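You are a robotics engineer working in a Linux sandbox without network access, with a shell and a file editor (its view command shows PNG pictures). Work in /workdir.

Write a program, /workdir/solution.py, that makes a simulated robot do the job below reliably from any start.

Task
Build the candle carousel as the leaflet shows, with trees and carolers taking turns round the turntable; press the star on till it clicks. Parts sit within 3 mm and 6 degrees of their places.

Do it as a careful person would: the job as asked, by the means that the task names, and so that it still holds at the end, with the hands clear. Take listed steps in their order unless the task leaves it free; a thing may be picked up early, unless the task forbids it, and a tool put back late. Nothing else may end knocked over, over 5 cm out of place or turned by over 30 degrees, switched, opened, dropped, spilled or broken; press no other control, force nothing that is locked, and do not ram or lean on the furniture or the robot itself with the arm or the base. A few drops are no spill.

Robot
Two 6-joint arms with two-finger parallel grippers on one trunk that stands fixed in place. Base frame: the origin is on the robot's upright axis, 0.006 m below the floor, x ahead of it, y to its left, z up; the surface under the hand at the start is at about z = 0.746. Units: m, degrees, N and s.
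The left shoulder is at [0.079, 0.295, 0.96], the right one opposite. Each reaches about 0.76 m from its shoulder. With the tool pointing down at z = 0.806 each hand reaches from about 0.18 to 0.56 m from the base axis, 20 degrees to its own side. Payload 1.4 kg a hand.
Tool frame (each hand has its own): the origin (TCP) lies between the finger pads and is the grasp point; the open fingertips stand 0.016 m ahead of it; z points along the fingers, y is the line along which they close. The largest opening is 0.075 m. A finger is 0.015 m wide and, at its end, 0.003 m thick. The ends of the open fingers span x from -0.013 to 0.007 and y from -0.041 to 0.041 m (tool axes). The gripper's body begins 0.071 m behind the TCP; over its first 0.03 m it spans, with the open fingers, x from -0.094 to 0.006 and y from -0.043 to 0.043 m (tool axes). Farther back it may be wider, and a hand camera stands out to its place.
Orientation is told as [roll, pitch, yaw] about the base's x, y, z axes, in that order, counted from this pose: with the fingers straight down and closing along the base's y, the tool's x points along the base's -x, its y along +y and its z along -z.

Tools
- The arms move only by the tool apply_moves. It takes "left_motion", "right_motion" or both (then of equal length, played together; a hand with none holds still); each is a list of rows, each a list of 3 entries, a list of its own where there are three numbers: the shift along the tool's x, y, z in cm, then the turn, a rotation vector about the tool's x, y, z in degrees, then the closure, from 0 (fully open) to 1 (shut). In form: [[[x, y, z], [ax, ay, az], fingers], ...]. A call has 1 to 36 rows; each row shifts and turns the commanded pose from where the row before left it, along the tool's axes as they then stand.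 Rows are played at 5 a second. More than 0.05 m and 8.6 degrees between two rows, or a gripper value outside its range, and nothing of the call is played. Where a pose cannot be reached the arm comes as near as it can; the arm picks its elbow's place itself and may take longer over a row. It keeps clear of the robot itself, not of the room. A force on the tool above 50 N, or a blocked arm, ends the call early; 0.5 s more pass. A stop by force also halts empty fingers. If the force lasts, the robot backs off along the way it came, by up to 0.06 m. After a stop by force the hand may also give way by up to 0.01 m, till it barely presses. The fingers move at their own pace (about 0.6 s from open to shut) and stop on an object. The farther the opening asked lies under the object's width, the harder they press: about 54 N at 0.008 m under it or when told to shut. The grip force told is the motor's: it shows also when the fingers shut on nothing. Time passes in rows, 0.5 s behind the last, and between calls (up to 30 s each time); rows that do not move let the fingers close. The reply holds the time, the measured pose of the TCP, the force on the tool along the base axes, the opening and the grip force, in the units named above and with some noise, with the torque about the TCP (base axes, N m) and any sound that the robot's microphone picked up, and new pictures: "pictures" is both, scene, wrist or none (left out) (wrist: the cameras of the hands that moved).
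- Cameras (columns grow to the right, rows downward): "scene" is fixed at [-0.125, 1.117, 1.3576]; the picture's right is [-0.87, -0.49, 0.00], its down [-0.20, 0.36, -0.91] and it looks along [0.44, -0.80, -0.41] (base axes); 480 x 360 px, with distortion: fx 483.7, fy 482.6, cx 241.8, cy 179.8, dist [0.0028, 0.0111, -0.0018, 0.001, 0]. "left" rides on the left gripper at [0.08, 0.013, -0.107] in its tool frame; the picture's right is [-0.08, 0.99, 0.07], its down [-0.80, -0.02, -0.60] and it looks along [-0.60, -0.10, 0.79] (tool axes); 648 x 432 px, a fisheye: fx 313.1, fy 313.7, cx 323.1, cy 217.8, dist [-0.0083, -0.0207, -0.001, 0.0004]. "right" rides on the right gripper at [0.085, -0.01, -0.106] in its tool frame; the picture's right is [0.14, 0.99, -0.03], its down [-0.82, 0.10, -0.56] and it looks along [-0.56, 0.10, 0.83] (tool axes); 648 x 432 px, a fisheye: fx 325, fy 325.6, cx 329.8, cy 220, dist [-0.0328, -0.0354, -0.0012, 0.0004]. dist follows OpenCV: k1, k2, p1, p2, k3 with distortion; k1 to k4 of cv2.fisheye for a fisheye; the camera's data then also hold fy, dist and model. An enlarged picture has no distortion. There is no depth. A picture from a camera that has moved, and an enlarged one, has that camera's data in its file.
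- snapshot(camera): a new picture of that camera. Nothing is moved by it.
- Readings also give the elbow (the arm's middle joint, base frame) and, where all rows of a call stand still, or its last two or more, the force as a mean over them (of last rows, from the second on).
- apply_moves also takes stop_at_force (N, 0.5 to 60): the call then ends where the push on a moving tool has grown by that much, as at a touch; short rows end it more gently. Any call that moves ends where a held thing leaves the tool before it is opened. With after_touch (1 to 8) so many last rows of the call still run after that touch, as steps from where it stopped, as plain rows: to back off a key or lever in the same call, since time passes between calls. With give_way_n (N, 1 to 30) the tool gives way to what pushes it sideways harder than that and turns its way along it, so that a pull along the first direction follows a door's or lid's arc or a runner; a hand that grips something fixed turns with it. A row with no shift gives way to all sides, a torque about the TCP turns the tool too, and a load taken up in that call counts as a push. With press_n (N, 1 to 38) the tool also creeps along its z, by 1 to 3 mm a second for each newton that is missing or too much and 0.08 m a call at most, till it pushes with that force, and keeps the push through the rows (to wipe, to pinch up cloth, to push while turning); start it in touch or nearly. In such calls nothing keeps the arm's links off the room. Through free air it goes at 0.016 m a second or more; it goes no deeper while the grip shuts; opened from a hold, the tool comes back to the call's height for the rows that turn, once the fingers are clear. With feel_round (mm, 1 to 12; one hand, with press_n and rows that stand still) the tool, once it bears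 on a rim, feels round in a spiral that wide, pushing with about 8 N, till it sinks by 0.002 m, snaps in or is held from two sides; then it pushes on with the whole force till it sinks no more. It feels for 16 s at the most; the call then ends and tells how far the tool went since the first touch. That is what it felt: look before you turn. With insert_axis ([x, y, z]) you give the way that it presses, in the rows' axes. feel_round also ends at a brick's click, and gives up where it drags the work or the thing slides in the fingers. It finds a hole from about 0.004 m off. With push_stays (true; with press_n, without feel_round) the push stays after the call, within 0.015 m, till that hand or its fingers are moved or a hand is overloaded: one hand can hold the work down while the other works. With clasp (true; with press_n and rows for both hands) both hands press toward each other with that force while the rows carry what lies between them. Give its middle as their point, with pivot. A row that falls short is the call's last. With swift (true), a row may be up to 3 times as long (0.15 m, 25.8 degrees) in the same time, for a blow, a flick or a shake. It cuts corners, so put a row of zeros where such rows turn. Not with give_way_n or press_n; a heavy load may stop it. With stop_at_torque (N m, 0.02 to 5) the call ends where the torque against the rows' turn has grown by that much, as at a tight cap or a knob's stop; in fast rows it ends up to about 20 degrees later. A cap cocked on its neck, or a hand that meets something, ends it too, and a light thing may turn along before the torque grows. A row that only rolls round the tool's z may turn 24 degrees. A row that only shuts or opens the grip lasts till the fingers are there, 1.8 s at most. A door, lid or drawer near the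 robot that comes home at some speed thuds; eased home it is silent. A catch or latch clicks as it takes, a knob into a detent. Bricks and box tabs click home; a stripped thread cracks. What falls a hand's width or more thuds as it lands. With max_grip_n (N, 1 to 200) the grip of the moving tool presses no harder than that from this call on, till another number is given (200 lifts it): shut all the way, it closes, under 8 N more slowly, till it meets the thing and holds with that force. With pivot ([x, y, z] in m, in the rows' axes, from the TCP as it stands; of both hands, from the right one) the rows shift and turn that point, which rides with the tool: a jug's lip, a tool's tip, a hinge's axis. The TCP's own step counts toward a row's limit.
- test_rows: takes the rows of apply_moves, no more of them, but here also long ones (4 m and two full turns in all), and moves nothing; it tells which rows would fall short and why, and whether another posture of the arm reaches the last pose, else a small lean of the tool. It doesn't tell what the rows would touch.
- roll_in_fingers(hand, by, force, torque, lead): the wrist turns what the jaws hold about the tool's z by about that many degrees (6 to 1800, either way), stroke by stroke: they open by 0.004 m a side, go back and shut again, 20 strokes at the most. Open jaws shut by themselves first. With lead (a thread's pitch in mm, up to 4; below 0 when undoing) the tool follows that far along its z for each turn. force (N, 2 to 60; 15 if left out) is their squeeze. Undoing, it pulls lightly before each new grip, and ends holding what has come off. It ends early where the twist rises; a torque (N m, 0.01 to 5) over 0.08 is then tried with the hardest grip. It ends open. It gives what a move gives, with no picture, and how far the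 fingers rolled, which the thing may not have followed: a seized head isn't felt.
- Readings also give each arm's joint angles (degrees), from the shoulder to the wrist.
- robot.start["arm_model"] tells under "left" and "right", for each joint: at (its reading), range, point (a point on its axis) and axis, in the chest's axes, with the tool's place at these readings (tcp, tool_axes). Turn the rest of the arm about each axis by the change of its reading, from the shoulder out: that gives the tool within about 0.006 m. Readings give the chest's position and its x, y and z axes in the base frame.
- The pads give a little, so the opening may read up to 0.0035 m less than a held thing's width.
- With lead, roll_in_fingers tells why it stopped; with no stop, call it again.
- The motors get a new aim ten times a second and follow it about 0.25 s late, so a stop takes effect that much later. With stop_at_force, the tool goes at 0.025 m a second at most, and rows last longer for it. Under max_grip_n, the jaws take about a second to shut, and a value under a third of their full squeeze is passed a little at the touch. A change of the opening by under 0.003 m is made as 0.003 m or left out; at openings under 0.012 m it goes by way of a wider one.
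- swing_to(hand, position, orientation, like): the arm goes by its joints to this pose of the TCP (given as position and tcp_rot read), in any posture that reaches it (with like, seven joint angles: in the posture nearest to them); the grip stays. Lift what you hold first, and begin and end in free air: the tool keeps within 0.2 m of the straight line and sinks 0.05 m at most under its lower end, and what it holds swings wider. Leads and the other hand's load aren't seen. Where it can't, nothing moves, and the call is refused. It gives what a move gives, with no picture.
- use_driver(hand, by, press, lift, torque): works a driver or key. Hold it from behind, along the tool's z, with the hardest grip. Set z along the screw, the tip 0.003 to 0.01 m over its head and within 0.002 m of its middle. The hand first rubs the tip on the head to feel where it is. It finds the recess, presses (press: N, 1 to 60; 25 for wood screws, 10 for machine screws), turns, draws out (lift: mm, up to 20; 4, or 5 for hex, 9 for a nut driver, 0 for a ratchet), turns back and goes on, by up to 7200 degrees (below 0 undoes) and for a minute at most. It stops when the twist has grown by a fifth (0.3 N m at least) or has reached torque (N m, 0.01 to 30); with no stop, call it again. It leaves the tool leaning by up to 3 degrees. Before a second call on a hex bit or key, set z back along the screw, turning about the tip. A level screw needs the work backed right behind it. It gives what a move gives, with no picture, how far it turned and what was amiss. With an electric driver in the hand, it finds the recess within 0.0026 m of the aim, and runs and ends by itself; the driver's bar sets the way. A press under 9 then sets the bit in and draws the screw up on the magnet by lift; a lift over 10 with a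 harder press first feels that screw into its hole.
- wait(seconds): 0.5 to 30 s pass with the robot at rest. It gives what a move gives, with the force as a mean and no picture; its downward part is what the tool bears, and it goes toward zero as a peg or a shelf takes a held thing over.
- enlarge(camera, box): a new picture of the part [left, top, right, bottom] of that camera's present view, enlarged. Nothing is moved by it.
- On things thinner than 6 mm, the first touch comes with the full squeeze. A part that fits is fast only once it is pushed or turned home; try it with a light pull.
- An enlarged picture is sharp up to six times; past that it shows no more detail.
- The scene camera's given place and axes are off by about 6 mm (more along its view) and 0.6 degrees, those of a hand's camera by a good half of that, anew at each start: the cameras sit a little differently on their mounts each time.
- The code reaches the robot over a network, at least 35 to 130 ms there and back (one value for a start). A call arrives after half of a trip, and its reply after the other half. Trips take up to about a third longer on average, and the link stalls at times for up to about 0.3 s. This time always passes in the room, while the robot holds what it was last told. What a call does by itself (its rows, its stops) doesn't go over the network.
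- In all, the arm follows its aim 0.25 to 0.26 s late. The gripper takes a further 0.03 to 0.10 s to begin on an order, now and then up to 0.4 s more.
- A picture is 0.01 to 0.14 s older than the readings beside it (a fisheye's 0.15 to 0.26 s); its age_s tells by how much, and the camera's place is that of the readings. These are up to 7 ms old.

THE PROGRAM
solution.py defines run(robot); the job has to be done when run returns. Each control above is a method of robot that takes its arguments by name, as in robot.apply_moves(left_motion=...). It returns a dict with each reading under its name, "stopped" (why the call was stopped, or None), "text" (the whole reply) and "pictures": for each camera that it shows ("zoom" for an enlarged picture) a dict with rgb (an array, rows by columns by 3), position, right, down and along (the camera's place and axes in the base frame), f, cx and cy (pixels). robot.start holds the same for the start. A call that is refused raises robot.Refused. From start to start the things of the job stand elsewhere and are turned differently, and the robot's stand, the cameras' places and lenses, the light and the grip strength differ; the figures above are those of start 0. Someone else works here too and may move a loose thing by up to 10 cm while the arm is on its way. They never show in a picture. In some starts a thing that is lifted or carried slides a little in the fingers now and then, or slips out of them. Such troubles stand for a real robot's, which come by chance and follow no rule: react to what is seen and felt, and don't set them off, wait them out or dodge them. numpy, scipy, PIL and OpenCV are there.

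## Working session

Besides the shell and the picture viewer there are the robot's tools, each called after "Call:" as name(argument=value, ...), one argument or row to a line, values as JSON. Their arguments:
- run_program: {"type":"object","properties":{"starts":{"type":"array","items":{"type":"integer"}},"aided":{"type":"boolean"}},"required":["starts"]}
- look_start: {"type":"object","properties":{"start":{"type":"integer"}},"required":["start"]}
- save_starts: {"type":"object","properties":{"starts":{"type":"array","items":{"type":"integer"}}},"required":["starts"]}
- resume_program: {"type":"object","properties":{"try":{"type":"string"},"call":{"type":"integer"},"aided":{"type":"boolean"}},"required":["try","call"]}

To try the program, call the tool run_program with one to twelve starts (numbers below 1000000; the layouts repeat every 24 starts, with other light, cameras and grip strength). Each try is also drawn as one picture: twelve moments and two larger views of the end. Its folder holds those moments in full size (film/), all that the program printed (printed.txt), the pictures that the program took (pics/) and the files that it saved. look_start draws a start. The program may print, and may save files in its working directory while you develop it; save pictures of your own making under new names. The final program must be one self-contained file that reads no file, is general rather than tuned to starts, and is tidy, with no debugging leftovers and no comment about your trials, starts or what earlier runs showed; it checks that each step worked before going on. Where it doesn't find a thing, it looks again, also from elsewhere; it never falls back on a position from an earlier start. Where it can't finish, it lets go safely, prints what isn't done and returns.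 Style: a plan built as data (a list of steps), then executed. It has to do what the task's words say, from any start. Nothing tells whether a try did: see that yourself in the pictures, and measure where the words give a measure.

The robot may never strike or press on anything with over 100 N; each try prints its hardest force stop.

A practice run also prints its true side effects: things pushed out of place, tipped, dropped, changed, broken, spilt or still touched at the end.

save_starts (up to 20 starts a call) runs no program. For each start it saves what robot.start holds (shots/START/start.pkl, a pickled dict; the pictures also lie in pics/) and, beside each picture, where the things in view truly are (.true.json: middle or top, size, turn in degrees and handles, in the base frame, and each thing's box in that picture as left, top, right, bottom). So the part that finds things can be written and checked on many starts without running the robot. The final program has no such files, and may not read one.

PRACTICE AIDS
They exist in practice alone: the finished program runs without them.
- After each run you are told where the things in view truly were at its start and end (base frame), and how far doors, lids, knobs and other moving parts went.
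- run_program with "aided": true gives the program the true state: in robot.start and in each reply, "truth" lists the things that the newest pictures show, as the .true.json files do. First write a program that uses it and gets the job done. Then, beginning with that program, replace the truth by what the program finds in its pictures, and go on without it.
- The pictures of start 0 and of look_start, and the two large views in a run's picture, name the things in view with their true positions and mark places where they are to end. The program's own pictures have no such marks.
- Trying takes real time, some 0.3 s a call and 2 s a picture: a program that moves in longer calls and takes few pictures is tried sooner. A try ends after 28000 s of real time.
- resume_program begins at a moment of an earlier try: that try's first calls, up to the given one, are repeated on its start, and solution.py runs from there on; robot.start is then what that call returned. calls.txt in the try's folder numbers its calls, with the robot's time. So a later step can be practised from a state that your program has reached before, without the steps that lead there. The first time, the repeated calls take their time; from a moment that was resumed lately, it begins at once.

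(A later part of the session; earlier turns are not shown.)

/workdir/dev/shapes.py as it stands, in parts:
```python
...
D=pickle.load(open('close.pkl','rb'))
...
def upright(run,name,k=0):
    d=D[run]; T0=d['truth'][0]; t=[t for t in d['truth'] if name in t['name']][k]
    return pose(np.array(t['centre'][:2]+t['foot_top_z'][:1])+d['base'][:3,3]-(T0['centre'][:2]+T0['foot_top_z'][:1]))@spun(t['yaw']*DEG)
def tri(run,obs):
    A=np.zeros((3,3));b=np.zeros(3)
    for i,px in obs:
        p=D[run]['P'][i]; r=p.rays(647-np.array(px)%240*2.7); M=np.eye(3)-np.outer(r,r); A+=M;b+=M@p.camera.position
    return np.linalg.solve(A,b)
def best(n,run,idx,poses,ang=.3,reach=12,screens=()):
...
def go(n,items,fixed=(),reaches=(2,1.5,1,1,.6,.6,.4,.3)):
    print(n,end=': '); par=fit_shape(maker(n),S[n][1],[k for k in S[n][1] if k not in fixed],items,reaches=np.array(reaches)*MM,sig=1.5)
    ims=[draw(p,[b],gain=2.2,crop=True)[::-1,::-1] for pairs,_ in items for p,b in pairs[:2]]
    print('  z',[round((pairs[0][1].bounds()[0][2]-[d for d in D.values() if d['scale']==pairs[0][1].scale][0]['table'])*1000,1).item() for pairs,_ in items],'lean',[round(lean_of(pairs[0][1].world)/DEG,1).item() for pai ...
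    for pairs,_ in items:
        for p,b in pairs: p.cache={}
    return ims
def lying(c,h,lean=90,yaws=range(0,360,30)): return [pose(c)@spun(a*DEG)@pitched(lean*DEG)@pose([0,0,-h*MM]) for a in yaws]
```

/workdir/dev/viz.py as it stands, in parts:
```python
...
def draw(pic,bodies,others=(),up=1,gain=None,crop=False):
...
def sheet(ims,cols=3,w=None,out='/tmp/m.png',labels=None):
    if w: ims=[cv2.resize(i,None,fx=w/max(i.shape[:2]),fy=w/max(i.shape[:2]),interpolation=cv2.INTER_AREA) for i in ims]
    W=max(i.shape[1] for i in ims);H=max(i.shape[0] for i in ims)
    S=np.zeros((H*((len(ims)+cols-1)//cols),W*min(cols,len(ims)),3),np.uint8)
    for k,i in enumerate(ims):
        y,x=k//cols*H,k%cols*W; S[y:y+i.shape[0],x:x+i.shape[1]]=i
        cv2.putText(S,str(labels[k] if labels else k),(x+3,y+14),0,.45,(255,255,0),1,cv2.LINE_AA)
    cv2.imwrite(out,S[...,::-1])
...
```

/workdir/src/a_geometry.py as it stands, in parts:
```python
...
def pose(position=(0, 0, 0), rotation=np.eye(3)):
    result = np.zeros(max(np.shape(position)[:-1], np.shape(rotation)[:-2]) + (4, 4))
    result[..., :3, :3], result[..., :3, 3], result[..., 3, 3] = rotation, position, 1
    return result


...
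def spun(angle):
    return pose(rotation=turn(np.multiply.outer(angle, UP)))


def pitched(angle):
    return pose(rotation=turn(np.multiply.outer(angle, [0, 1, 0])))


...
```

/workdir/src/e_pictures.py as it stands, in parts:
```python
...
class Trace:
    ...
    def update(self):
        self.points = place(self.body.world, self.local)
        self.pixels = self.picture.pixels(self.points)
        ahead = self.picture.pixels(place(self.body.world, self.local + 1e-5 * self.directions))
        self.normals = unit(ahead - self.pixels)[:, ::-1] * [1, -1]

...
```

```bash
cd /workdir && cat dev/load.py dev/harness.py dev/fake.py dev/viz.py dev/shapes.py dev/truth.py; echo ------; cat solution.py
```

```text
import glob,sys,pickle,json,time,os
for _f in sorted(glob.glob('/workdir/src/*.py')): exec(compile(open(_f).read(),_f,'exec'))
np.set_printoptions(precision=2,suppress=True,linewidth=170)
"""Recording and replaying of robot calls."""
import pickle,glob,time,os,numpy as np,cv2
def strip(r):
    r=dict(r); r['pictures']={c:{k:v for k,v in d.items() if k!='rgb'} for c,d in r['pictures'].items()}; return r
class Recorder:
    def __init__(s,robot):
        s._r=robot; s.start=robot.start; s.Refused=robot.Refused; s._f=open('rec.pkl','wb'); s.n=0; s.t=0; s.last=robot.start; s.truth=robot.start.get('truth'); s._put('start',{},robot.start)
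    def _put(s,n,k,r): pickle.dump((n,k,r if isinstance(r,str) else strip(r),time.time(),time.process_time()),s._f); s._f.flush()
    def __getattr__(s,name):
        def f(**k):
            s.n+=1
            try: r=getattr(s._r,name)(**k)
            except s.Refused as e: s._put(name,k,str(e)); raise
            s._put(name,k,r)
            if 'left_position' in r: s.last=r; s.t=r['time']
            return r
        return f
def read_log(run):
    d=glob.glob(f'/workdir/runs/{run}*')[0]; out=[]
    with open(d+'/rec.pkl','rb') as f:
        while True:
            try: out.append(pickle.load(f))
            except (EOFError,pickle.UnpicklingError): break
    files={}
    for p in sorted(glob.glob(d+'/pics/*.png'),key=lambda p:int(os.path.basename(p).split('_')[0])): files.setdefault(os.path.basename(p)[:-4].split('_')[1],[]).append(p)
    for n,k,r,*_ in out:
        if not isinstance(r,str):
            for c,pic in r['pictures'].items(): pic['file']=files[c].pop(0) if files.get(c) else None
    return out
class End(BaseException): pass
class Replay:
    class Refused(Exception): pass
    def __init__(s,run,until=None):
        s.log=read_log(run); s.n=0; s.t=0; s.start=s.last=s._load(s.log[0][2]); s.until=until or len(s.log)-1; s.truth=s.start.get('truth')
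    def _load(s,r):
        r=dict(r); r['pictures']={c:dict(d,rgb=cv2.imread(d['file'])[...,::-1].copy()) for c,d in r['pictures'].items()}; return r
    def __getattr__(s,name):
        def f(**k):
            if s.n>=s.until: raise End()
            s.n+=1; n,kk,r,*_=s.log[s.n]
            if n!=name: print('DIVERGED at',s.n,n,name); raise End()
            if isinstance(r,str): raise s.Refused(r)
            if 'left_position' in r: s.last=r; s.t=r['time']
            return s._load(r)
        return f
"""A robot that only has kinematics."""
from load import *
class Fake:
    class Refused(Exception): pass
    def __init__(s,start):
        s.start=pickle.load(open(f'/workdir/shots/{start}/start.pkl','rb')); s.last=dict(s.start); s.t=0; s.n=0; s.pics=0
        s.aim={h:pose(s.start[h+'_position'],Rotation.from_euler('xyz',s.start[h+'_tcp_rot'],degrees=True).as_matrix()@FINGERS_DOWN) for h in HANDS}; s.trail=[]
    def apply_moves(s,**k):
        s.n+=1
        for h in HANDS:
            for sh,rv,g in k.get(h+'_motion',[]):
                assert norm(sh)<=5 and norm(rv)<=8.6,(sh,rv)
                s.aim[h]=s.aim[h]@pose(np.array(sh)/100,turn(np.array(rv)*DEG)); s.last[h+'_opening']=.075*(1-g); s.t+=.2
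            s.last[h+'_position']=s.aim[h][:3,3]; s.last[h+'_tcp_rot']=Rotation.from_matrix(s.aim[h][:3,:3]@FINGERS_DOWN).as_euler('xyz',degrees=True)
        s.t+=.6; return dict(s.last)
from load import *
def draw(pic,bodies,others=(),up=1,gain=None,crop=False):
    im=pic.rgb.astype(np.float32); g=gain or min(2.5,200/np.percentile(im,98)); im=np.clip(im*g,0,255).astype(np.uint8)
    im=cv2.resize(im,None,fx=up,fy=up,interpolation=cv2.INTER_CUBIC); allp=[]
    for b in bodies:
        t=Trace(pic,b,list(bodies)+list(others),spacing=5/up)
        for p,s in zip(t.pixels,t.support()):
            q=(p+.5)*up-.5; allp.append(q)
            cv2.circle(im,(int(q[0]*16),int(q[1]*16)),12,(0,255,255) if s>.4 else (60,60,255),-1,cv2.LINE_AA,4)
    if crop and allp:
        a=np.maximum(np.min(allp,0)-25,0).astype(int); b=(np.max(allp,0)+25).astype(int); im=im[a[1]:b[1],a[0]:b[0]]
    return im
def sheet(ims,cols=3,w=None,out='/tmp/m.png',labels=None):
    if w: ims=[cv2.resize(i,None,fx=w/max(i.shape[:2]),fy=w/max(i.shape[:2]),interpolation=cv2.INTER_AREA) for i in ims]
    W=max(i.shape[1] for i in ims);H=max(i.shape[0] for i in ims)
    S=np.zeros((H*((len(ims)+cols-1)//cols),W*min(cols,len(ims)),3),np.uint8)
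    for k,i in enumerate(ims):
        y,x=k//cols*H,k%cols*W; S[y:y+i.shape[0],x:x+i.shape[1]]=i
        cv2.putText(S,str(labels[k] if labels else k),(x+3,y+14),0,.45,(255,255,0),1,cv2.LINE_AA)
    cv2.imwrite(out,S[...,::-1])
def read_tool(r,h): return pose(r[h+'_position'],Rotation.from_euler('xyz',r[h+'_tcp_rot'],degrees=True).as_matrix()@FINGERS_DOWN)
def xviews(run):
    log=pickle.load(open(f'/workdir/runs/{run}/log.pkl','rb')); out=[]; last=None; cams={}
    for i,(name,k,r,cmd) in enumerate(log):
        if 'left_position' in r: last=r; cams={}
        for c,d in r['pictures'].items():
            h=k['camera'] if c=='zoom' else c
            if h=='scene': continue
            if h not in cams: cams[h]=Frame(camera_pose(d))
            p=Picture(d,cams[h]); p.hand=h; p.call=i; p.reading=last; p.told=camera_pose(d); p.tool=read_tool(last,h); p.cmd=cmd; p.zoom=c=='zoom'; out.append(p)
    return log,out
class PairFit(Fit):
    def __init__(s,pairs,loose,others=()):
        super().__init__([],[],loose,others); s.pairs=pairs
    def trace(s,reach):
        s.traces=[t for t in (Trace(p,b,s.others) for p,b in s.pairs) if len(t.points)>3]
        for t in s.traces: t.match(reach)
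        return bool(s.traces)
def fit_shape(make,par,free,items,reaches=(1.5*MM,1*MM,.6*MM,.4*MM,.4*MM),sig=1.0,others=()):
    """items: list of (pairs of picture and body, loose dict). make(par, body)."""
    par=dict(par); p0=dict(par)
    for reach in reaches:
        n=len(free); H=np.eye(n)/sig**2; g=-np.array([par[k]-p0[k] for k in free])/sig**2; back=[]
        for pairs,loose in items:
            for pic,body in pairs: body.solids=make(par,body)
            F=PairFit(pairs,loose,others).settle(reach); A=[];B=[];R=[];W=[]
            for pic,body in pairs:
                step=max(4*pic.grain(body.position),.3*MM); eye=pic.camera.position; sol=body.solids
                P,D,O=body.outline(eye,step); seen=pic.shows(P+SKIN*O,[body]+list(others))
                if seen.sum()<5: continue
                t=Trace(pic,body); t.local=place(inverse(body.world),P[seen]); t.directions=D[seen]@body.world[:3,:3]; t.update(); t.match(reach)
                J=[]
                for k in free:
                    body.solids=make({**par,k:par[k]+1e-5},body); Q=body.outline(eye,step)[0]
                    J.append(((Q-P)[seen]*t.pull).sum(1)/1e-5 if len(Q)==len(P) and np.abs(Q-P).max()<1e-5 else np.zeros(seen.sum()))
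                body.solids=sol; wd=max(t.reach*.35,.7)
                b=t.weights*np.exp(-.5*(t.offsets/wd)**2); tot=b.sum(1)+1e-9
                A.append(np.array(J).T); B.append(np.einsum('ni,nik->nk',t.pull,F.motion(t.points,body,pic.camera))); R.append(t.offsets[np.arange(len(b)),b.argmax(1)]); W.append(tot/(tot+.15)/(2*wd)**2)
            if not A: continue
            A,B,R,W=map(np.concatenate,(A,B,R,W)); BB=np.linalg.inv((B.T*W)@B+np.eye(B.shape[1])); AB=(A.T*W)@B
            H+=(A.T*W)@A-AB@BB@AB.T; g+=(A.T*W)@R-AB@BB@((B.T*W)@R); back.append((F,BB,AB,(B.T*W)@R))
        d=np.linalg.solve(H,g)
        for k,v in zip(free,d): par[k]+=v
        for F,BB,AB,b in back: F.apply(BB@(b-AB.T@d))
    sd=np.sqrt(np.diag(np.linalg.inv(H)))
    for pairs,_ in items:
        for pic,body in pairs: body.solids=make(par,body)
    print(','.join(f'{k}={par[k]:.2f}'+('?' if s>.15 else '') for k,s in zip(free,sd)))
    return par
U=np.array([MM]*3+[DEG]*3)
from harness import *
def load_run(run):
    r=Replay(run); B=Bench(r)
    if r.log[1][0]=='swing_to' and not hasattr(Arm,'wake'):
        for a in B.arms: a.read(r.swing_to()); a.aim=a.motors
    B.get_bearings(); P={}
    for i in range(r.n+1,len(r.log)):
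        n,k,rep,*_=r.log[i]
        if 'left_position' in rep:
            for a in B.arms:
                if a.hand+'_motion' in k: a.read(rep)
        else:
            a=B.arms[k['camera']=='right']; d=list(r._load(rep)['pictures'].values())[0]
            P[i]=Picture(d,Frame(a.mount,a.tool),[a.gripper(),SHELF]); P[i].hand=a.hand
    return B,P,r
from viz import *
D=pickle.load(open('close.pkl','rb'))
def blades(z,pitch,w0,w1,r1,r2,w2,t,r0=12):
    return [slab([(r0,-w0),(r0,w0),(r1,-w1),(r1,w1),(r2,-w2),(r2,w2)],-t,t,spun(k*45*DEG)@pose((0,0,z),turn([pitch*DEG,0,0]))) for k in range(8)]
def points(z,R,r,t):
    return [slab([(0,0),(R,0),r*heading(36*DEG),r*heading(-36*DEG)],-t,t,pose((0,0,z))@pitched(-90*DEG)@spun(k*72*DEG)) for k in range(5)]
S=dict(
tree=("[Turned([(hi,8,0),(hi,hc),(hm,0),(r0,0),(r0,z1),(r1,z1),(r1,z1+e),(n1,z2),(r2,z2),(r2,z2+e),(n2,z3),(r3,z3),(r3,z3+e),(rt,H),(0,H)])]",dict(hi=3.8,hc=1.5,hm=5,r0=9.5,z1=14,r1=12,e=2,n1=7,z2=29,r2=10,n2=5,z3=42,r3=7,rt=.6,H=55)),
caroler=("[Turned([(3.8,8,0),(3.8,1.5),(5,0),(r0,0),(r0,b0),(r0,b1),(r0,z1),(n,z2),(rh,z2+f1,0),(rh,z2+f2,0),(n2,z3),(rb,z3),(rb,z4),(rt,z4),(rt,H),(0,H)])]",dict(r0=10.3,b0=11,b1=14,z1=23,n=6,z2=26,rh=7.3,f1=3,f2=7,n2=6.5,z3=36,rb=8.5,z4=38,rt=6.2,H=50)),
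pillar=("[Turned([(0,0),(rt-1.2,0),(rt,1.5),(rt,z0),(r-c,z0),(r,z0+c2),(r,a0),(r,a1),(r,g0),(r,g1),(r,b0),(r,b1),(r,z1-c2),(r-c,z1),(rp,z1),(rp,z2),(re,H),(0,H)])]",dict(rt=5.8,z0=14.4,r=8.2,c=1.2,c2=1.5,a0=19,a1=22.5,g0=59,g1=68,b0=104,b1=107.5,z1=114,rp=4,z2=122,re=1.8,H=127.5)),
candle=("[Turned([(0,0),(r-1,0),(r,1.5),(r,z1),(rt,z2),(.55,z2,0),(.55,H),(0,H)])]",dict(r=7,z1=58,rt=1.5,z2=66,H=69)),
spindle=("[Turned([(0,0),(r-1,0),(r,1.5),(r,H-1.5),(r-c,H),(0,H)])]",dict(r=4,c=1,H=155)),
turntable=("[Turned([(0,0),(rs-1,0),(rs,1.5),(rs,z0),(R,z0),(R,z1-c2),(R-c,z1),(rh,z1),(rh,H),(hm,H),(hi,H-hc),(hi,z1,0)])]+[Turned([(rp,z1),(rp,zp-pc),(pt,zp),(0,zp)],at) for at in ring_of(4,PR)]",dict(rs=5,z0=14,R=47,z1=20,c=1,c2=1,rh=9,H=42,hm=6.5,hi=4.4,hc=2,rp=3.2,zp=28,pc=1.5,pt=2,PR=33)),
cross=("[Turned([(rh,0),(rh,H),(hm,H),(hi,H-hc),(hi,0,0)])]+[Turned([(ei,0,0),(re,0),(re,t),(ei,t),(ei,0,0)],at) for at in ring_of(4,ER,45*DEG)]+[box((8,60),(-w,w),(0,ta),spun((45+90*k)*DEG)) for k in range(4)]",dict(rh=12.5,H=24,hm=6,hi=4.5,hc=2,ei=4.6,re=11,t=7,ta=6.9,w=6,ER=68)),
fan=("[Turned([(0,0),(rh,0),(rh,zh-c2),(rh-c,zh),(rp,zh),(rp,H-pc),(pt,H),(0,H)])]+blades(z,pitch,w0,w1,r1,r2,w2,t)",dict(rh=12.5,zh=36,c=1.3,c2=1.5,rp=2.6,H=45,pc=1.5,pt=1.3,z=16,pitch=25,w0=3.5,w1=14.5,r1=84,r2=88,w2=11,t=1)),
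star=("[Turned([(hi,9,0),(hi,hc),(hm,0),(r,0),(r,h),(0,h)])]+points(z,R,ri,t)",dict(hi=3,hc=1.5,hm=4.5,r=9,h=15,z=28,R=17,ri=8,t=3)),
)
def maker(n):
    code=compile(S[n][0],n,'eval'); return lambda p,b=None: eval(code,{**globals(),**p})
def upright(run,name,k=0):
    d=D[run]; T0=d['truth'][0]; t=[t for t in d['truth'] if name in t['name']][k]
    return pose(np.array(t['centre'][:2]+t['foot_top_z'][:1])+d['base'][:3,3]-(T0['centre'][:2]+T0['foot_top_z'][:1]))@spun(t['yaw']*DEG)
def tri(run,obs):
    A=np.zeros((3,3));b=np.zeros(3)
    for i,px in obs:
        p=D[run]['P'][i]; r=p.rays(647-np.array(px)%240*2.7); M=np.eye(3)-np.outer(r,r); A+=M;b+=M@p.camera.position
    return np.linalg.solve(A,b)
def best(n,run,idx,poses,ang=.3,reach=12,screens=()):
    d=D[run]; ps=[d['P'][i] for i in idx]; b=Body(None,maker(n)(S[n][1]),d['scale']); out=[]
    for W in poses:
        b.world=W; lo={b:leeway(b,4*MM,np.array([ang,ang,4])*DEG,b.point([0,0,20]))}
        F=Fit(ps,[b],lo).seek(ps[0],[b],reach*MM).seek(ps[1],[b],6*MM).settle(4*MM,3*MM,2*MM,1.5*MM); out.append((sum(t.support(.8*MM).mean() for t in F.traces),b.world))
    b.world=max(out,key=lambda o:o[0])[1]
    lo={b:leeway(b,2*MM,np.array([ang,ang,4])*DEG,b.point([0,0,20]))}
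    for p in ps: lo[p.camera]=leeway(p.camera,.7*MM,.15*DEG); p.screens+=[Body(None,[s],b.scale,parent=b) for s in screens]
    return [(p,b) for p in ps],lo
def go(n,items,fixed=(),reaches=(2,1.5,1,1,.6,.6,.4,.3)):
    print(n,end=': '); par=fit_shape(maker(n),S[n][1],[k for k in S[n][1] if k not in fixed],items,reaches=np.array(reaches)*MM,sig=1.5)
    ims=[draw(p,[b],gain=2.2,crop=True)[::-1,::-1] for pairs,_ in items for p,b in pairs[:2]]
    print('  z',[round((pairs[0][1].bounds()[0][2]-[d for d in D.values() if d['scale']==pairs[0][1].scale][0]['table'])*1000,1).item() for pairs,_ in items],'lean',[round(lean_of(pairs[0][1].world)/DEG,1).item() for pairs,_ in items])
    for pairs,_ in items:
        for p,b in pairs: p.cache={}
    return ims
def lying(c,h,lean=90,yaws=range(0,360,30)): return [pose(c)@spun(a*DEG)@pitched(lean*DEG)@pose([0,0,-h*MM]) for a in yaws]
import json,glob,numpy as np
def truth(s):
    out={}
    for f in glob.glob(f'/workdir/shots/{s}/pics/*.true.json'):
        for t in json.load(open(f))['things']:
            t=dict(t); t.pop('box',None)
            out[(t['name'],tuple(t.get('centre',t.get('top'))))]=t
    return list(out.values())
if __name__=='__main__':
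    import collections
    by=collections.defaultdict(list)
    for s in range(40):
        for t in truth(s): by[t['name']].append((s,t))
    for n,l in by.items():
        c=np.array([t['centre'] for s,t in l]); sz=np.array([t['size'] for s,t in l])
        print(n,len(l),'c',c.min(0),c.max(0),'size',sz.min(0),sz.max(0),'tilt',[(s,t['tilt']) for s,t in l if t['tilt']], set(k for s,t in l for k in t))
    for s,t in by['carousel base']: print(s,t['centre'],t['size'],t['yaw'],t['foot_top_z'])
------
import sys; sys.path.insert(0,'/workdir/dev')
from load import *
from harness import Recorder
def run(robot):
    robot=Recorder(robot); B=Bench(robot)
    for a in B.arms:
        p=np.array(robot.start[a.hand+'_position'])+[0,0,.01]
        r=robot.swing_to(hand=a.hand,position=p.tolist(),orientation=[0,0,0]); a.read(r); a.aim=joints_for(a.hand,pose(p,FINGERS_DOWN))[0]
    B.get_bearings(); T=robot.truth[0]; print(robot.t,(B.base.position-(T['centre'][:2]+T['foot_top_z'][:1]))*1000,B.scale/(T['size'][0]/.206))
    R=spun(wrap(yaw_of(B.base.world),np.pi/2)); P=[]
    for a,off,n in zip(B.arms,([-.09,.25,.03],[-.07,-.31,.01]),(3,2)):
        e=[]
        for k in range(n):
            B.view_from_elsewhere(a,B.base.position+place(R,off),(.3,.34,.38,.42,.46),e); e.append(a.joints); P.append(a.picture())
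    print(robot.t,robot.n)
    x,y=grid(np.arange(.15,.6,.004),B.base.position[1]+np.arange(.12,.5,.004)); S=np.c_[x,y,x*0+B.table+.015]
    star=S[np.argmax(sum(p.sample('yellow',S)[0] for p in P[:3]))]
    things=[(t['name'].split()[-1],np.array(t['centre']),max(t['size']),t) for t in robot.truth[1:]]+[('star',star,.05,None),('fan',B.base.position+place(R,np.array([.05,-.28,.02])*B.scale),.18,None)]
    B.unknown=[Body(None,[box((0,1000),(-800,800),(700,B.table*1000+30))])]+[Body(None,[box((-15,15),(-15,15),np.array(t['foot_top_z'])*1000)],1,pose([*c[:2],0])) for n,c,s,t in things if t]
    done=set()
    for n,c,s,t in things:
        key=(n,bool(t and t['tilt']))
        if key in done: continue
        done.add(key); a=B.arms[n in('fan','cross','turntable')]; E=[]
        for elev in (25,45,65):
            J,eyes=B.space(a).viewpoints(c,np.arange(.18,.45,.03)); d=unit(eyes-c)
            others=[o for o in B.unknown[1:] if norm(o.position[:2]-c[:2])>.005]+[SHELF]
            m=-abs(np.arcsin(d[:,2])/DEG-elev)/15-8*norm(eyes-c)-.3*travel_time(J,a.joints)-sum(1.5*np.maximum(d[:,:2]@e[:2],0) for e in E)-np.array([2*any(o.hides(c[None],e)[0] for o in others) for e in eyes])
            k=m.argmax(); E.append(d[k])
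            try: B.travel(a,J[k])
            except Trouble as e: print(n,e); continue
            a.picture(c+np.r_[np.eye(3),-np.eye(3)]*(s*.6+.004)); print(n,robot.n,end='; ')
    a=B.arms[1]; rng=np.random.default_rng(0); B.stand_by(B.arms[0])
    T=hand_pose([.42,-.05,.86],0.3,.25); q=a.solve(T)[0]; B.travel(a,q); M=[]
    for k in range(10):
        G=shifted(T,rng.normal(0,.002,3)); m=[]
        for i in range(3): a.home_in(G,[0,0,.06],tries=1); m.append(twist_between(G@pose([0,0,.06]),a.tool.world@pose([0,0,.06]))/U)
        M.append(m)
    M=np.array(M); print(norm(M[...,:2]).T); print(np.sqrt((M**2).mean(0)))
```

View /workdir/start0/pics/000_scene.png

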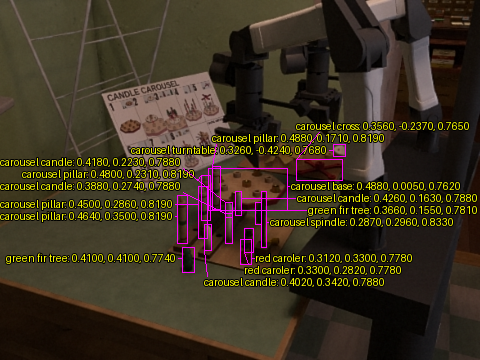

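```bash
cd /workdir && cat dev/mont.py; ls runs/004_start1/pics | head -20; python -c "
import cv2,numpy as np,glob
fs=sorted(glob.glob('runs/004_start1/pics/00[1-5]_zoom.png'))
ims=[cv2.imread(f) for f in fs]; print([i.shape for i in ims])
H=max(i.shape[0] for i in ims);W=max(i.shape[1] for i in ims)
S=np.zeros((H*2,W*3,3),np.uint8)
for k,i in enumerate(ims):
    i=np.clip(i*1.6,0,255); S[k//3*H:k//3*H+i.shape[0],k%3*W:k%3*W+i.shape[1]]=i
cv2.imwrite('/tmp/m.png',S)"
```

```text
#!/usr/bin/env python3
import sys
from PIL import Image, ImageDraw
def mont(files,out,cols=3,w=None):
    ims=[Image.open(f).convert('RGB') for f in files]
    if w: ims=[i.resize((w,int(i.height*w/i.width)),Image.LANCZOS) for i in ims]
    W=max(i.width for i in ims);H=max(i.height for i in ims)
    im=Image.new('RGB',(W*min(cols,len(ims)),H*((len(ims)+cols-1)//cols)))
    d=ImageDraw.Draw(im)
    for k,i in enumerate(ims):
        im.paste(i,((k%cols)*W,(k//cols)*H)); d.text(((k%cols)*W+3,(k//cols)*H+3),files[k].split('/')[-1],fill=(255,255,0))
    im.save(out)
if __name__=='__main__':
    mont(sys.argv[3:],'/tmp/m.png',int(sys.argv[1]),int(sys.argv[2]) or None)
000_left.json
000_left.png
000_right.json
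000_right.png
000_scene.json
000_scene.png
001_zoom.json
001_zoom.png
002_zoom.json
002_zoom.png
003_zoom.json
003_zoom.png
004_zoom.json
004_zoom.png
005_zoom.json
005_zoom.png
006_zoom.json
006_zoom.png
007_zoom.json
007_zoom.png
[(358, 480, 3), (358, 480, 3), (358, 480, 3), (358, 480, 3), (358, 480, 3)]
```

View /tmp/m.png

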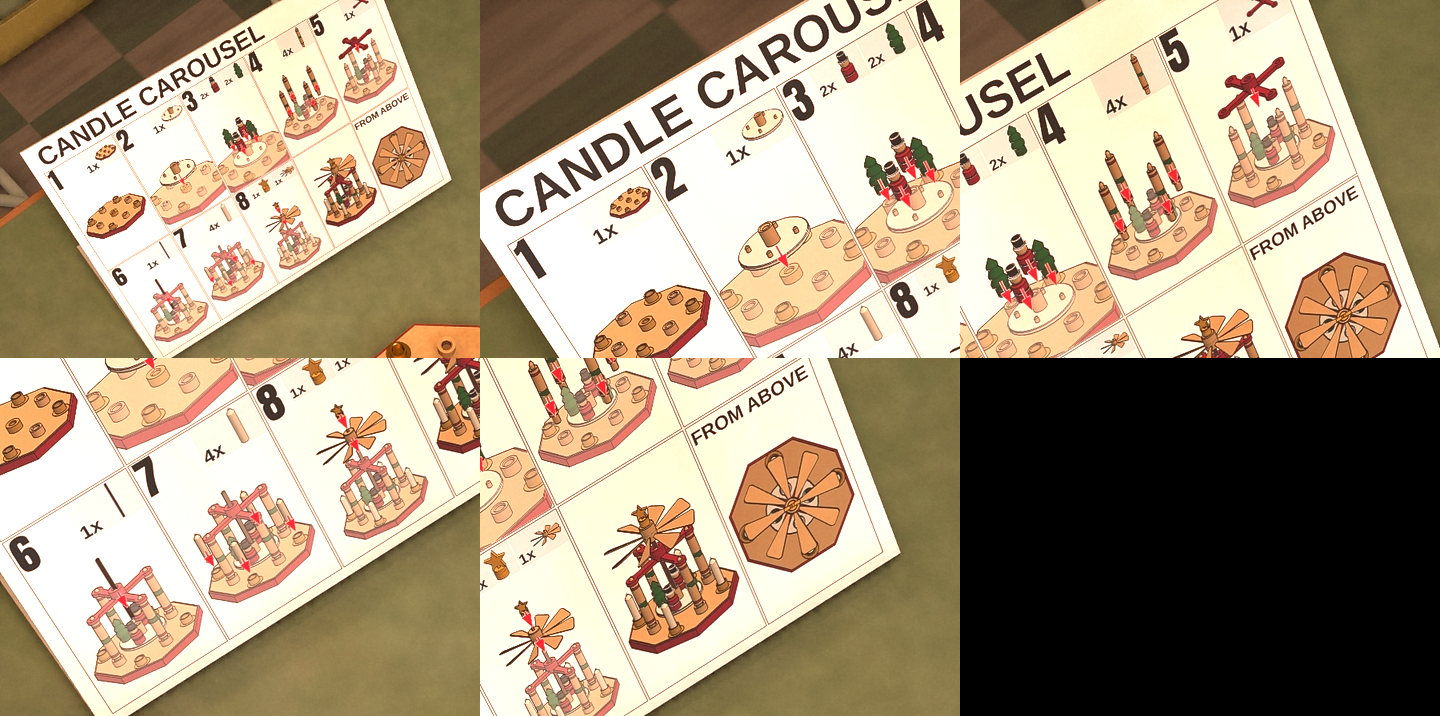

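```bash
cd /workdir/dev && python - <<'E'
from shapes import *
ims=[];L=[]
for run,idx in (('20',[39,41,43,81,83,85,87,89,91,97,99,101,103]),('11',[39,41,43,69,71,73,75,77,79,81,83,85,87,89,91])):
    for i in idx:
        ims.append(draw(D[run]['P'][i],[],gain=2.0)[::-1,::-1]); L.append(f'{run}:{i}')
sheet(ims,7,240,labels=L)
for r in D: print(r,D[r]['scale'],D[r]['table'],[(t['name'],t['centre'],t['yaw'],t['tilt']) for t in D[r]['truth'] if any(k in t['name'] for k in ('spindle','cross','turn','fan'))])
E
```

```text
20 1.0549196410410877 0.7359875425192229 [('carousel turntable', [0.275, -0.292, 0.772], -81.0, 0), ('carousel cross', [0.227, -0.162, 0.762], 101.0, 0), ('carousel spindle', [0.234, 0.393, 0.831], -63.0, 0)]
11 0.9814705953004773 0.7363073573830865 [('carousel turntable', [0.253, -0.447, 0.768], 64.0, 24), ('carousel cross', [0.271, -0.26, 0.759], 1.0, 0), ('carousel spindle', [0.37, 0.227, 0.824], 63.0, 0)]
```

View /tmp/m.png

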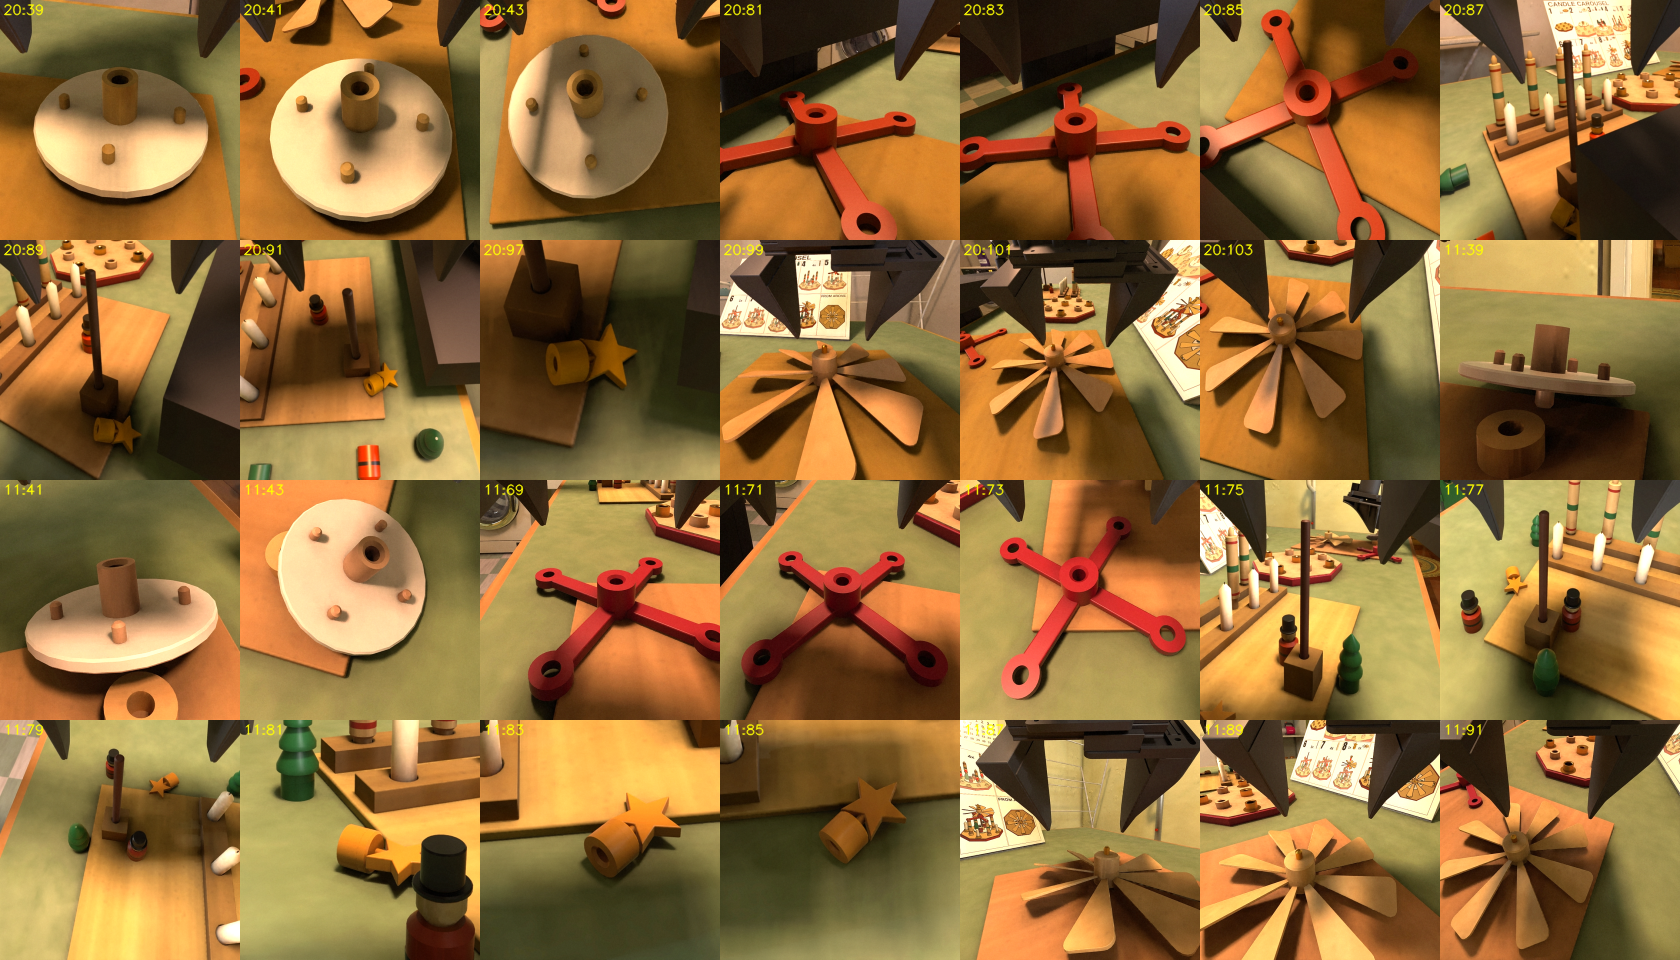

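```bash
cd /workdir/dev && time python - <<'E'
from shapes import *
ims=[]
it=[best('spindle',r,idx,[upright(r,'spindle')],screens=[box((-15,15),(-15,15),(-2,30))]) for r,idx in (('20',[89,91,87]),('11',[75,77,79]))]
ims+=go('spindle',it)
W=upright('20','turntable')
it=[best('turntable','20',[39,41,43],[W@spun(a*DEG) for a in (0,45)],ang=2)]
c=upright('11','turntable')[:3,3]
it.append(best('turntable','11',[41,43,39],[pose(c+[0,0,.02])@spun(a*DEG)@pitched(22*DEG)@spun((b-a)*DEG)@pose([0,0,-.017]) for a in range(0,360,30) for b in (19,64)],ang=6))
ims+=go('turntable',it)
it=[best('cross',r,idx,[upright(r,'cross')@spun(a*DEG) for a in (0,45)],ang=2) for r,idx in (('20',[83,85,81]),('11',[69,73,71]))]
ims+=go('cross',it)
sheet(ims,4,420)
E
```

```text
spindle: r=3.84,c=1.16?,H=155.01?
  z [16.9, 7.8] lean [0.9, 0.8]
turntable: rs=5.12,z0=14.18,R=47.11,z1=19.53,c=0.99,c2=1.08,rh=9.53,H=43.58,hm=6.73,hi=4.47,hc=2.24,rp=2.99,zp=27.50,pc=1.44,pt=1.65,PR=32.17
  z [8.8, 1.4] lean [0.6, 23.8]
cross: rh=13.93,H=23.50,hm=6.72,hi=4.59,hc=1.94,ei=4.82,re=11.46,t=6.57,ta=6.23,w=6.32,ER=67.63?
  z [9.5, 8.5] lean [0.4, 0.3]
real	0m11.224s
user	0m15.432s
sys	0m0.202s
```

View /tmp/m.png

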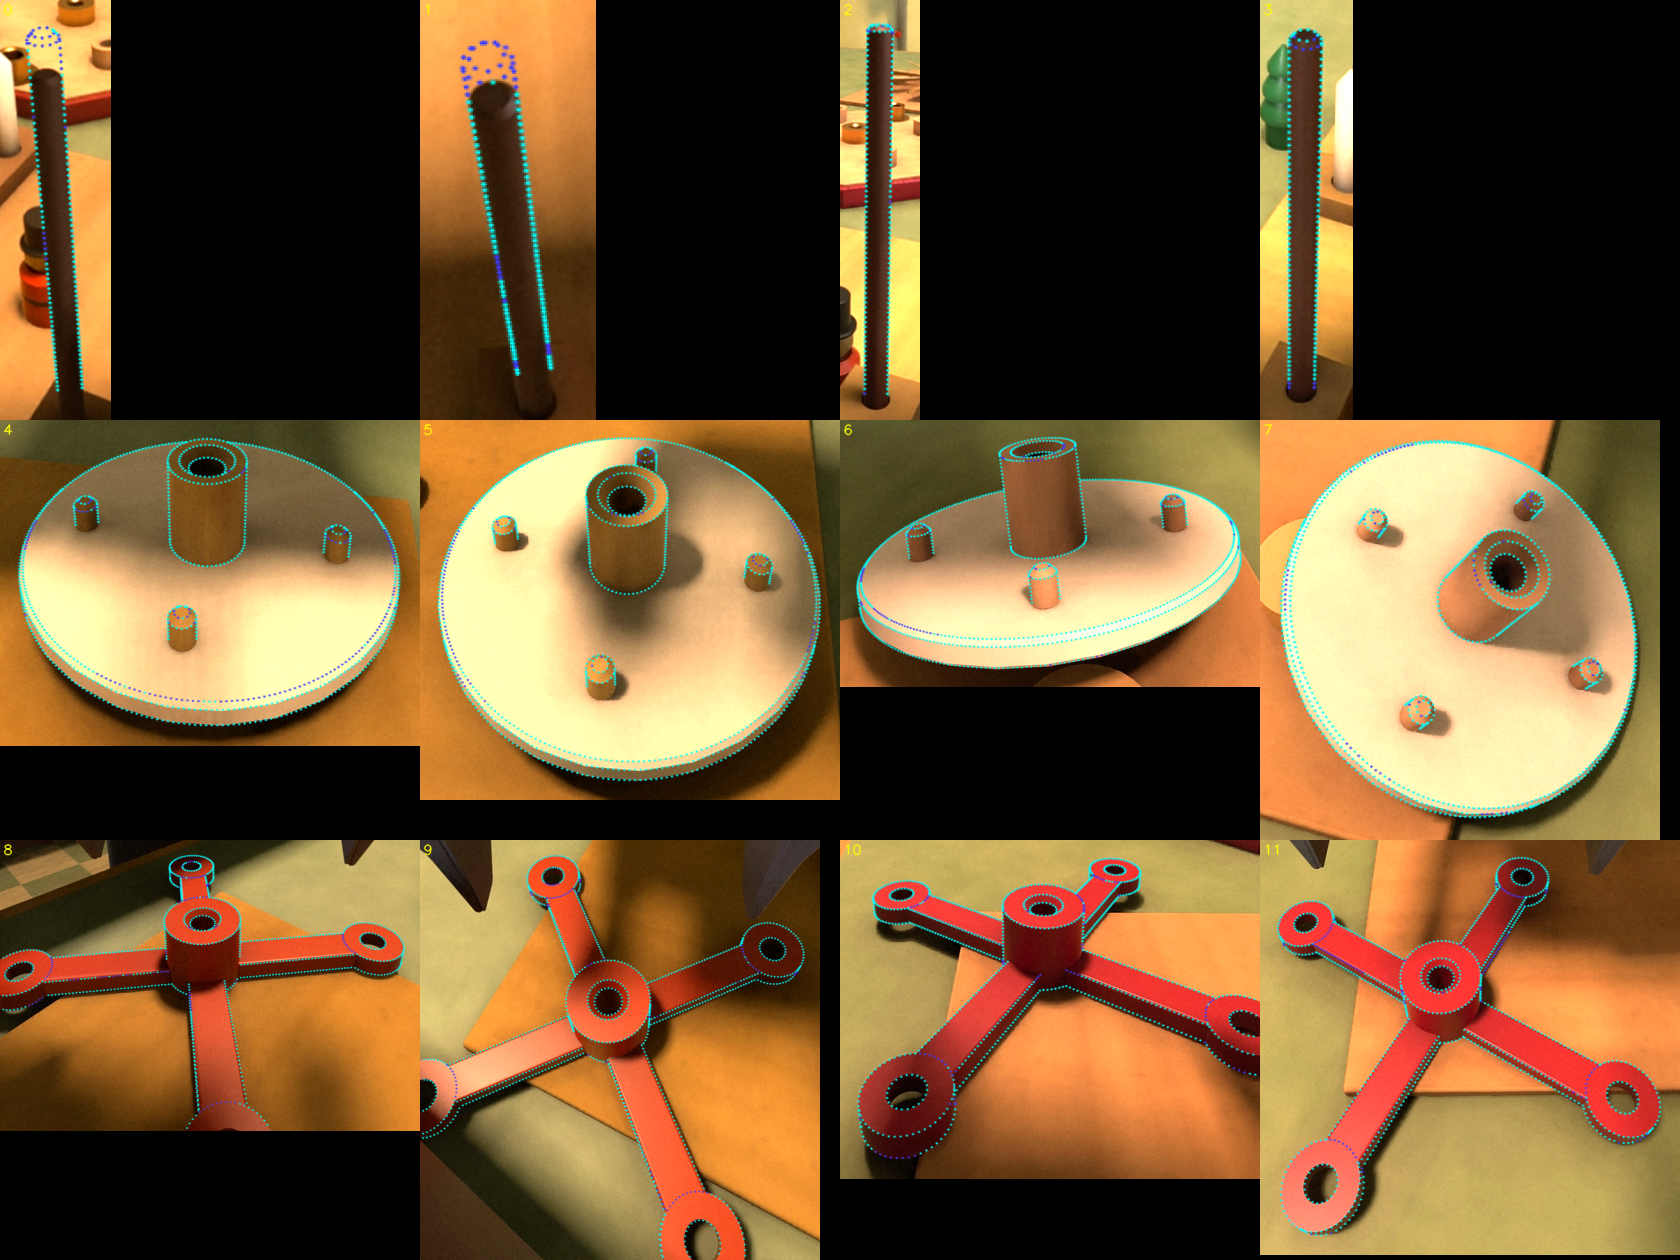

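```bash
cd /workdir/dev && time python - <<'E'
from shapes import *
ims=[]
S['cross'][1].update(rh=13.9,H=24.5,hm=6.7,hi=4.6,ei=4.8,re=11.5,t=8.5,ta=8.3,w=6.4)
it=[best('cross',r,idx,[upright(r,'cross')@spun(a*DEG) for a in (0,45)],ang=2) for r,idx in (('20',[83,81,85]),('11',[69,71,73]))]
ims+=go('cross',it)
h={'11':tri('11',[(87,(866,1108)),(89,(1059,1108)),(91,(1276,1088))]),'20':tri('20',[(99,(1064,603)),(101,(1296,598))])}
print(h)
it=[best('fan',r,idx,[pose([*h[r][:2],D[r]['table']+.007])@spun(a*DEG) for a in range(0,45,5)],ang=1) for r,idx in (('20',[103,99,101]),('11',[91,87,89]))]
ims+=go('fan',it,reaches=(4,3,3,2,2,1.5,1,1,.6,.6,.4))
s=tri('11',[(81,(140,1092)),(83,(392,1075)),(85,(620,1062))]); print(s)
it=[best('star','11',[83,85,81],lying(s,22,80),ang=8)]
ims+=go('star',it,reaches=(3,2,2,1.5,1,1,.6,.6,.4))
sheet(ims,4,420)
print([t for t in D['20']['truth']+D['11']['truth'] if 'cross' in t['name'] or 'turn' in t['name']])
E
```

```text
cross: rh=14.03,H=23.68,hm=6.77,hi=4.62,hc=1.95,ei=4.85,re=11.55,t=6.62,ta=6.27,w=6.37,ER=68.14?
  z [8.4, 7.4] lean [0.4, 0.3]
{'11': array([ 0.44, -0.37,  0.77]), '20': array([ 0.43, -0.21,  0.77])}
fan: rh=13.92,zh=37.37?,c=0.02,c2=0.10,rp=2.78,H=46.29?,pc=0.14?,pt=2.82,z=16.00?,pitch=23.69,w0=2.90,w1=16.02,r1=82.92?,r2=87.58?,w2=12.14,t=0.82
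  z [8.6, 7.8] lean [0.5, 0.4]
[0.43 0.29 0.75]
star: hi=3.25,hc=1.37,hm=4.86,r=9.13,h=13.56,z=27.40,R=15.90,ri=7.08,t=2.77
  z [-2.7] lean [89.7]
[{'name': 'carousel turntable', 'centre': [0.275, -0.292, 0.772], 'size': [0.098, 0.098, 0.044], 'yaw': -81.0, 'tilt': 0, 'foot_top_z': [0.75, 0.794]}, {'name': 'carousel cross', 'centre': [0.227, -0.162, 0.762], 'size': [0.125, 0.123, 0.025], 'yaw': 101.0, 'tilt': 0, 'foot_top_z': [0.749, 0.774]}, {'name': 'carousel turntable', 'centre': [0.253, -0.447, 0.768], 'size': [0.092, 0.092, 0.041], 'yaw': 64.0, 'tilt': 24, 'foot_top_z': [0.727, 0.808]}, {'name': 'carousel cross', 'centre': [0.271, -0.26, 0.759], 'size': [0.116, 0.115, 0.023], 'yaw': 1.0, 'tilt': 0, 'foot_top_z': [0.748, 0.771]}]
real	0m15.515s
user	0m21.580s
sys	0m0.203s
```

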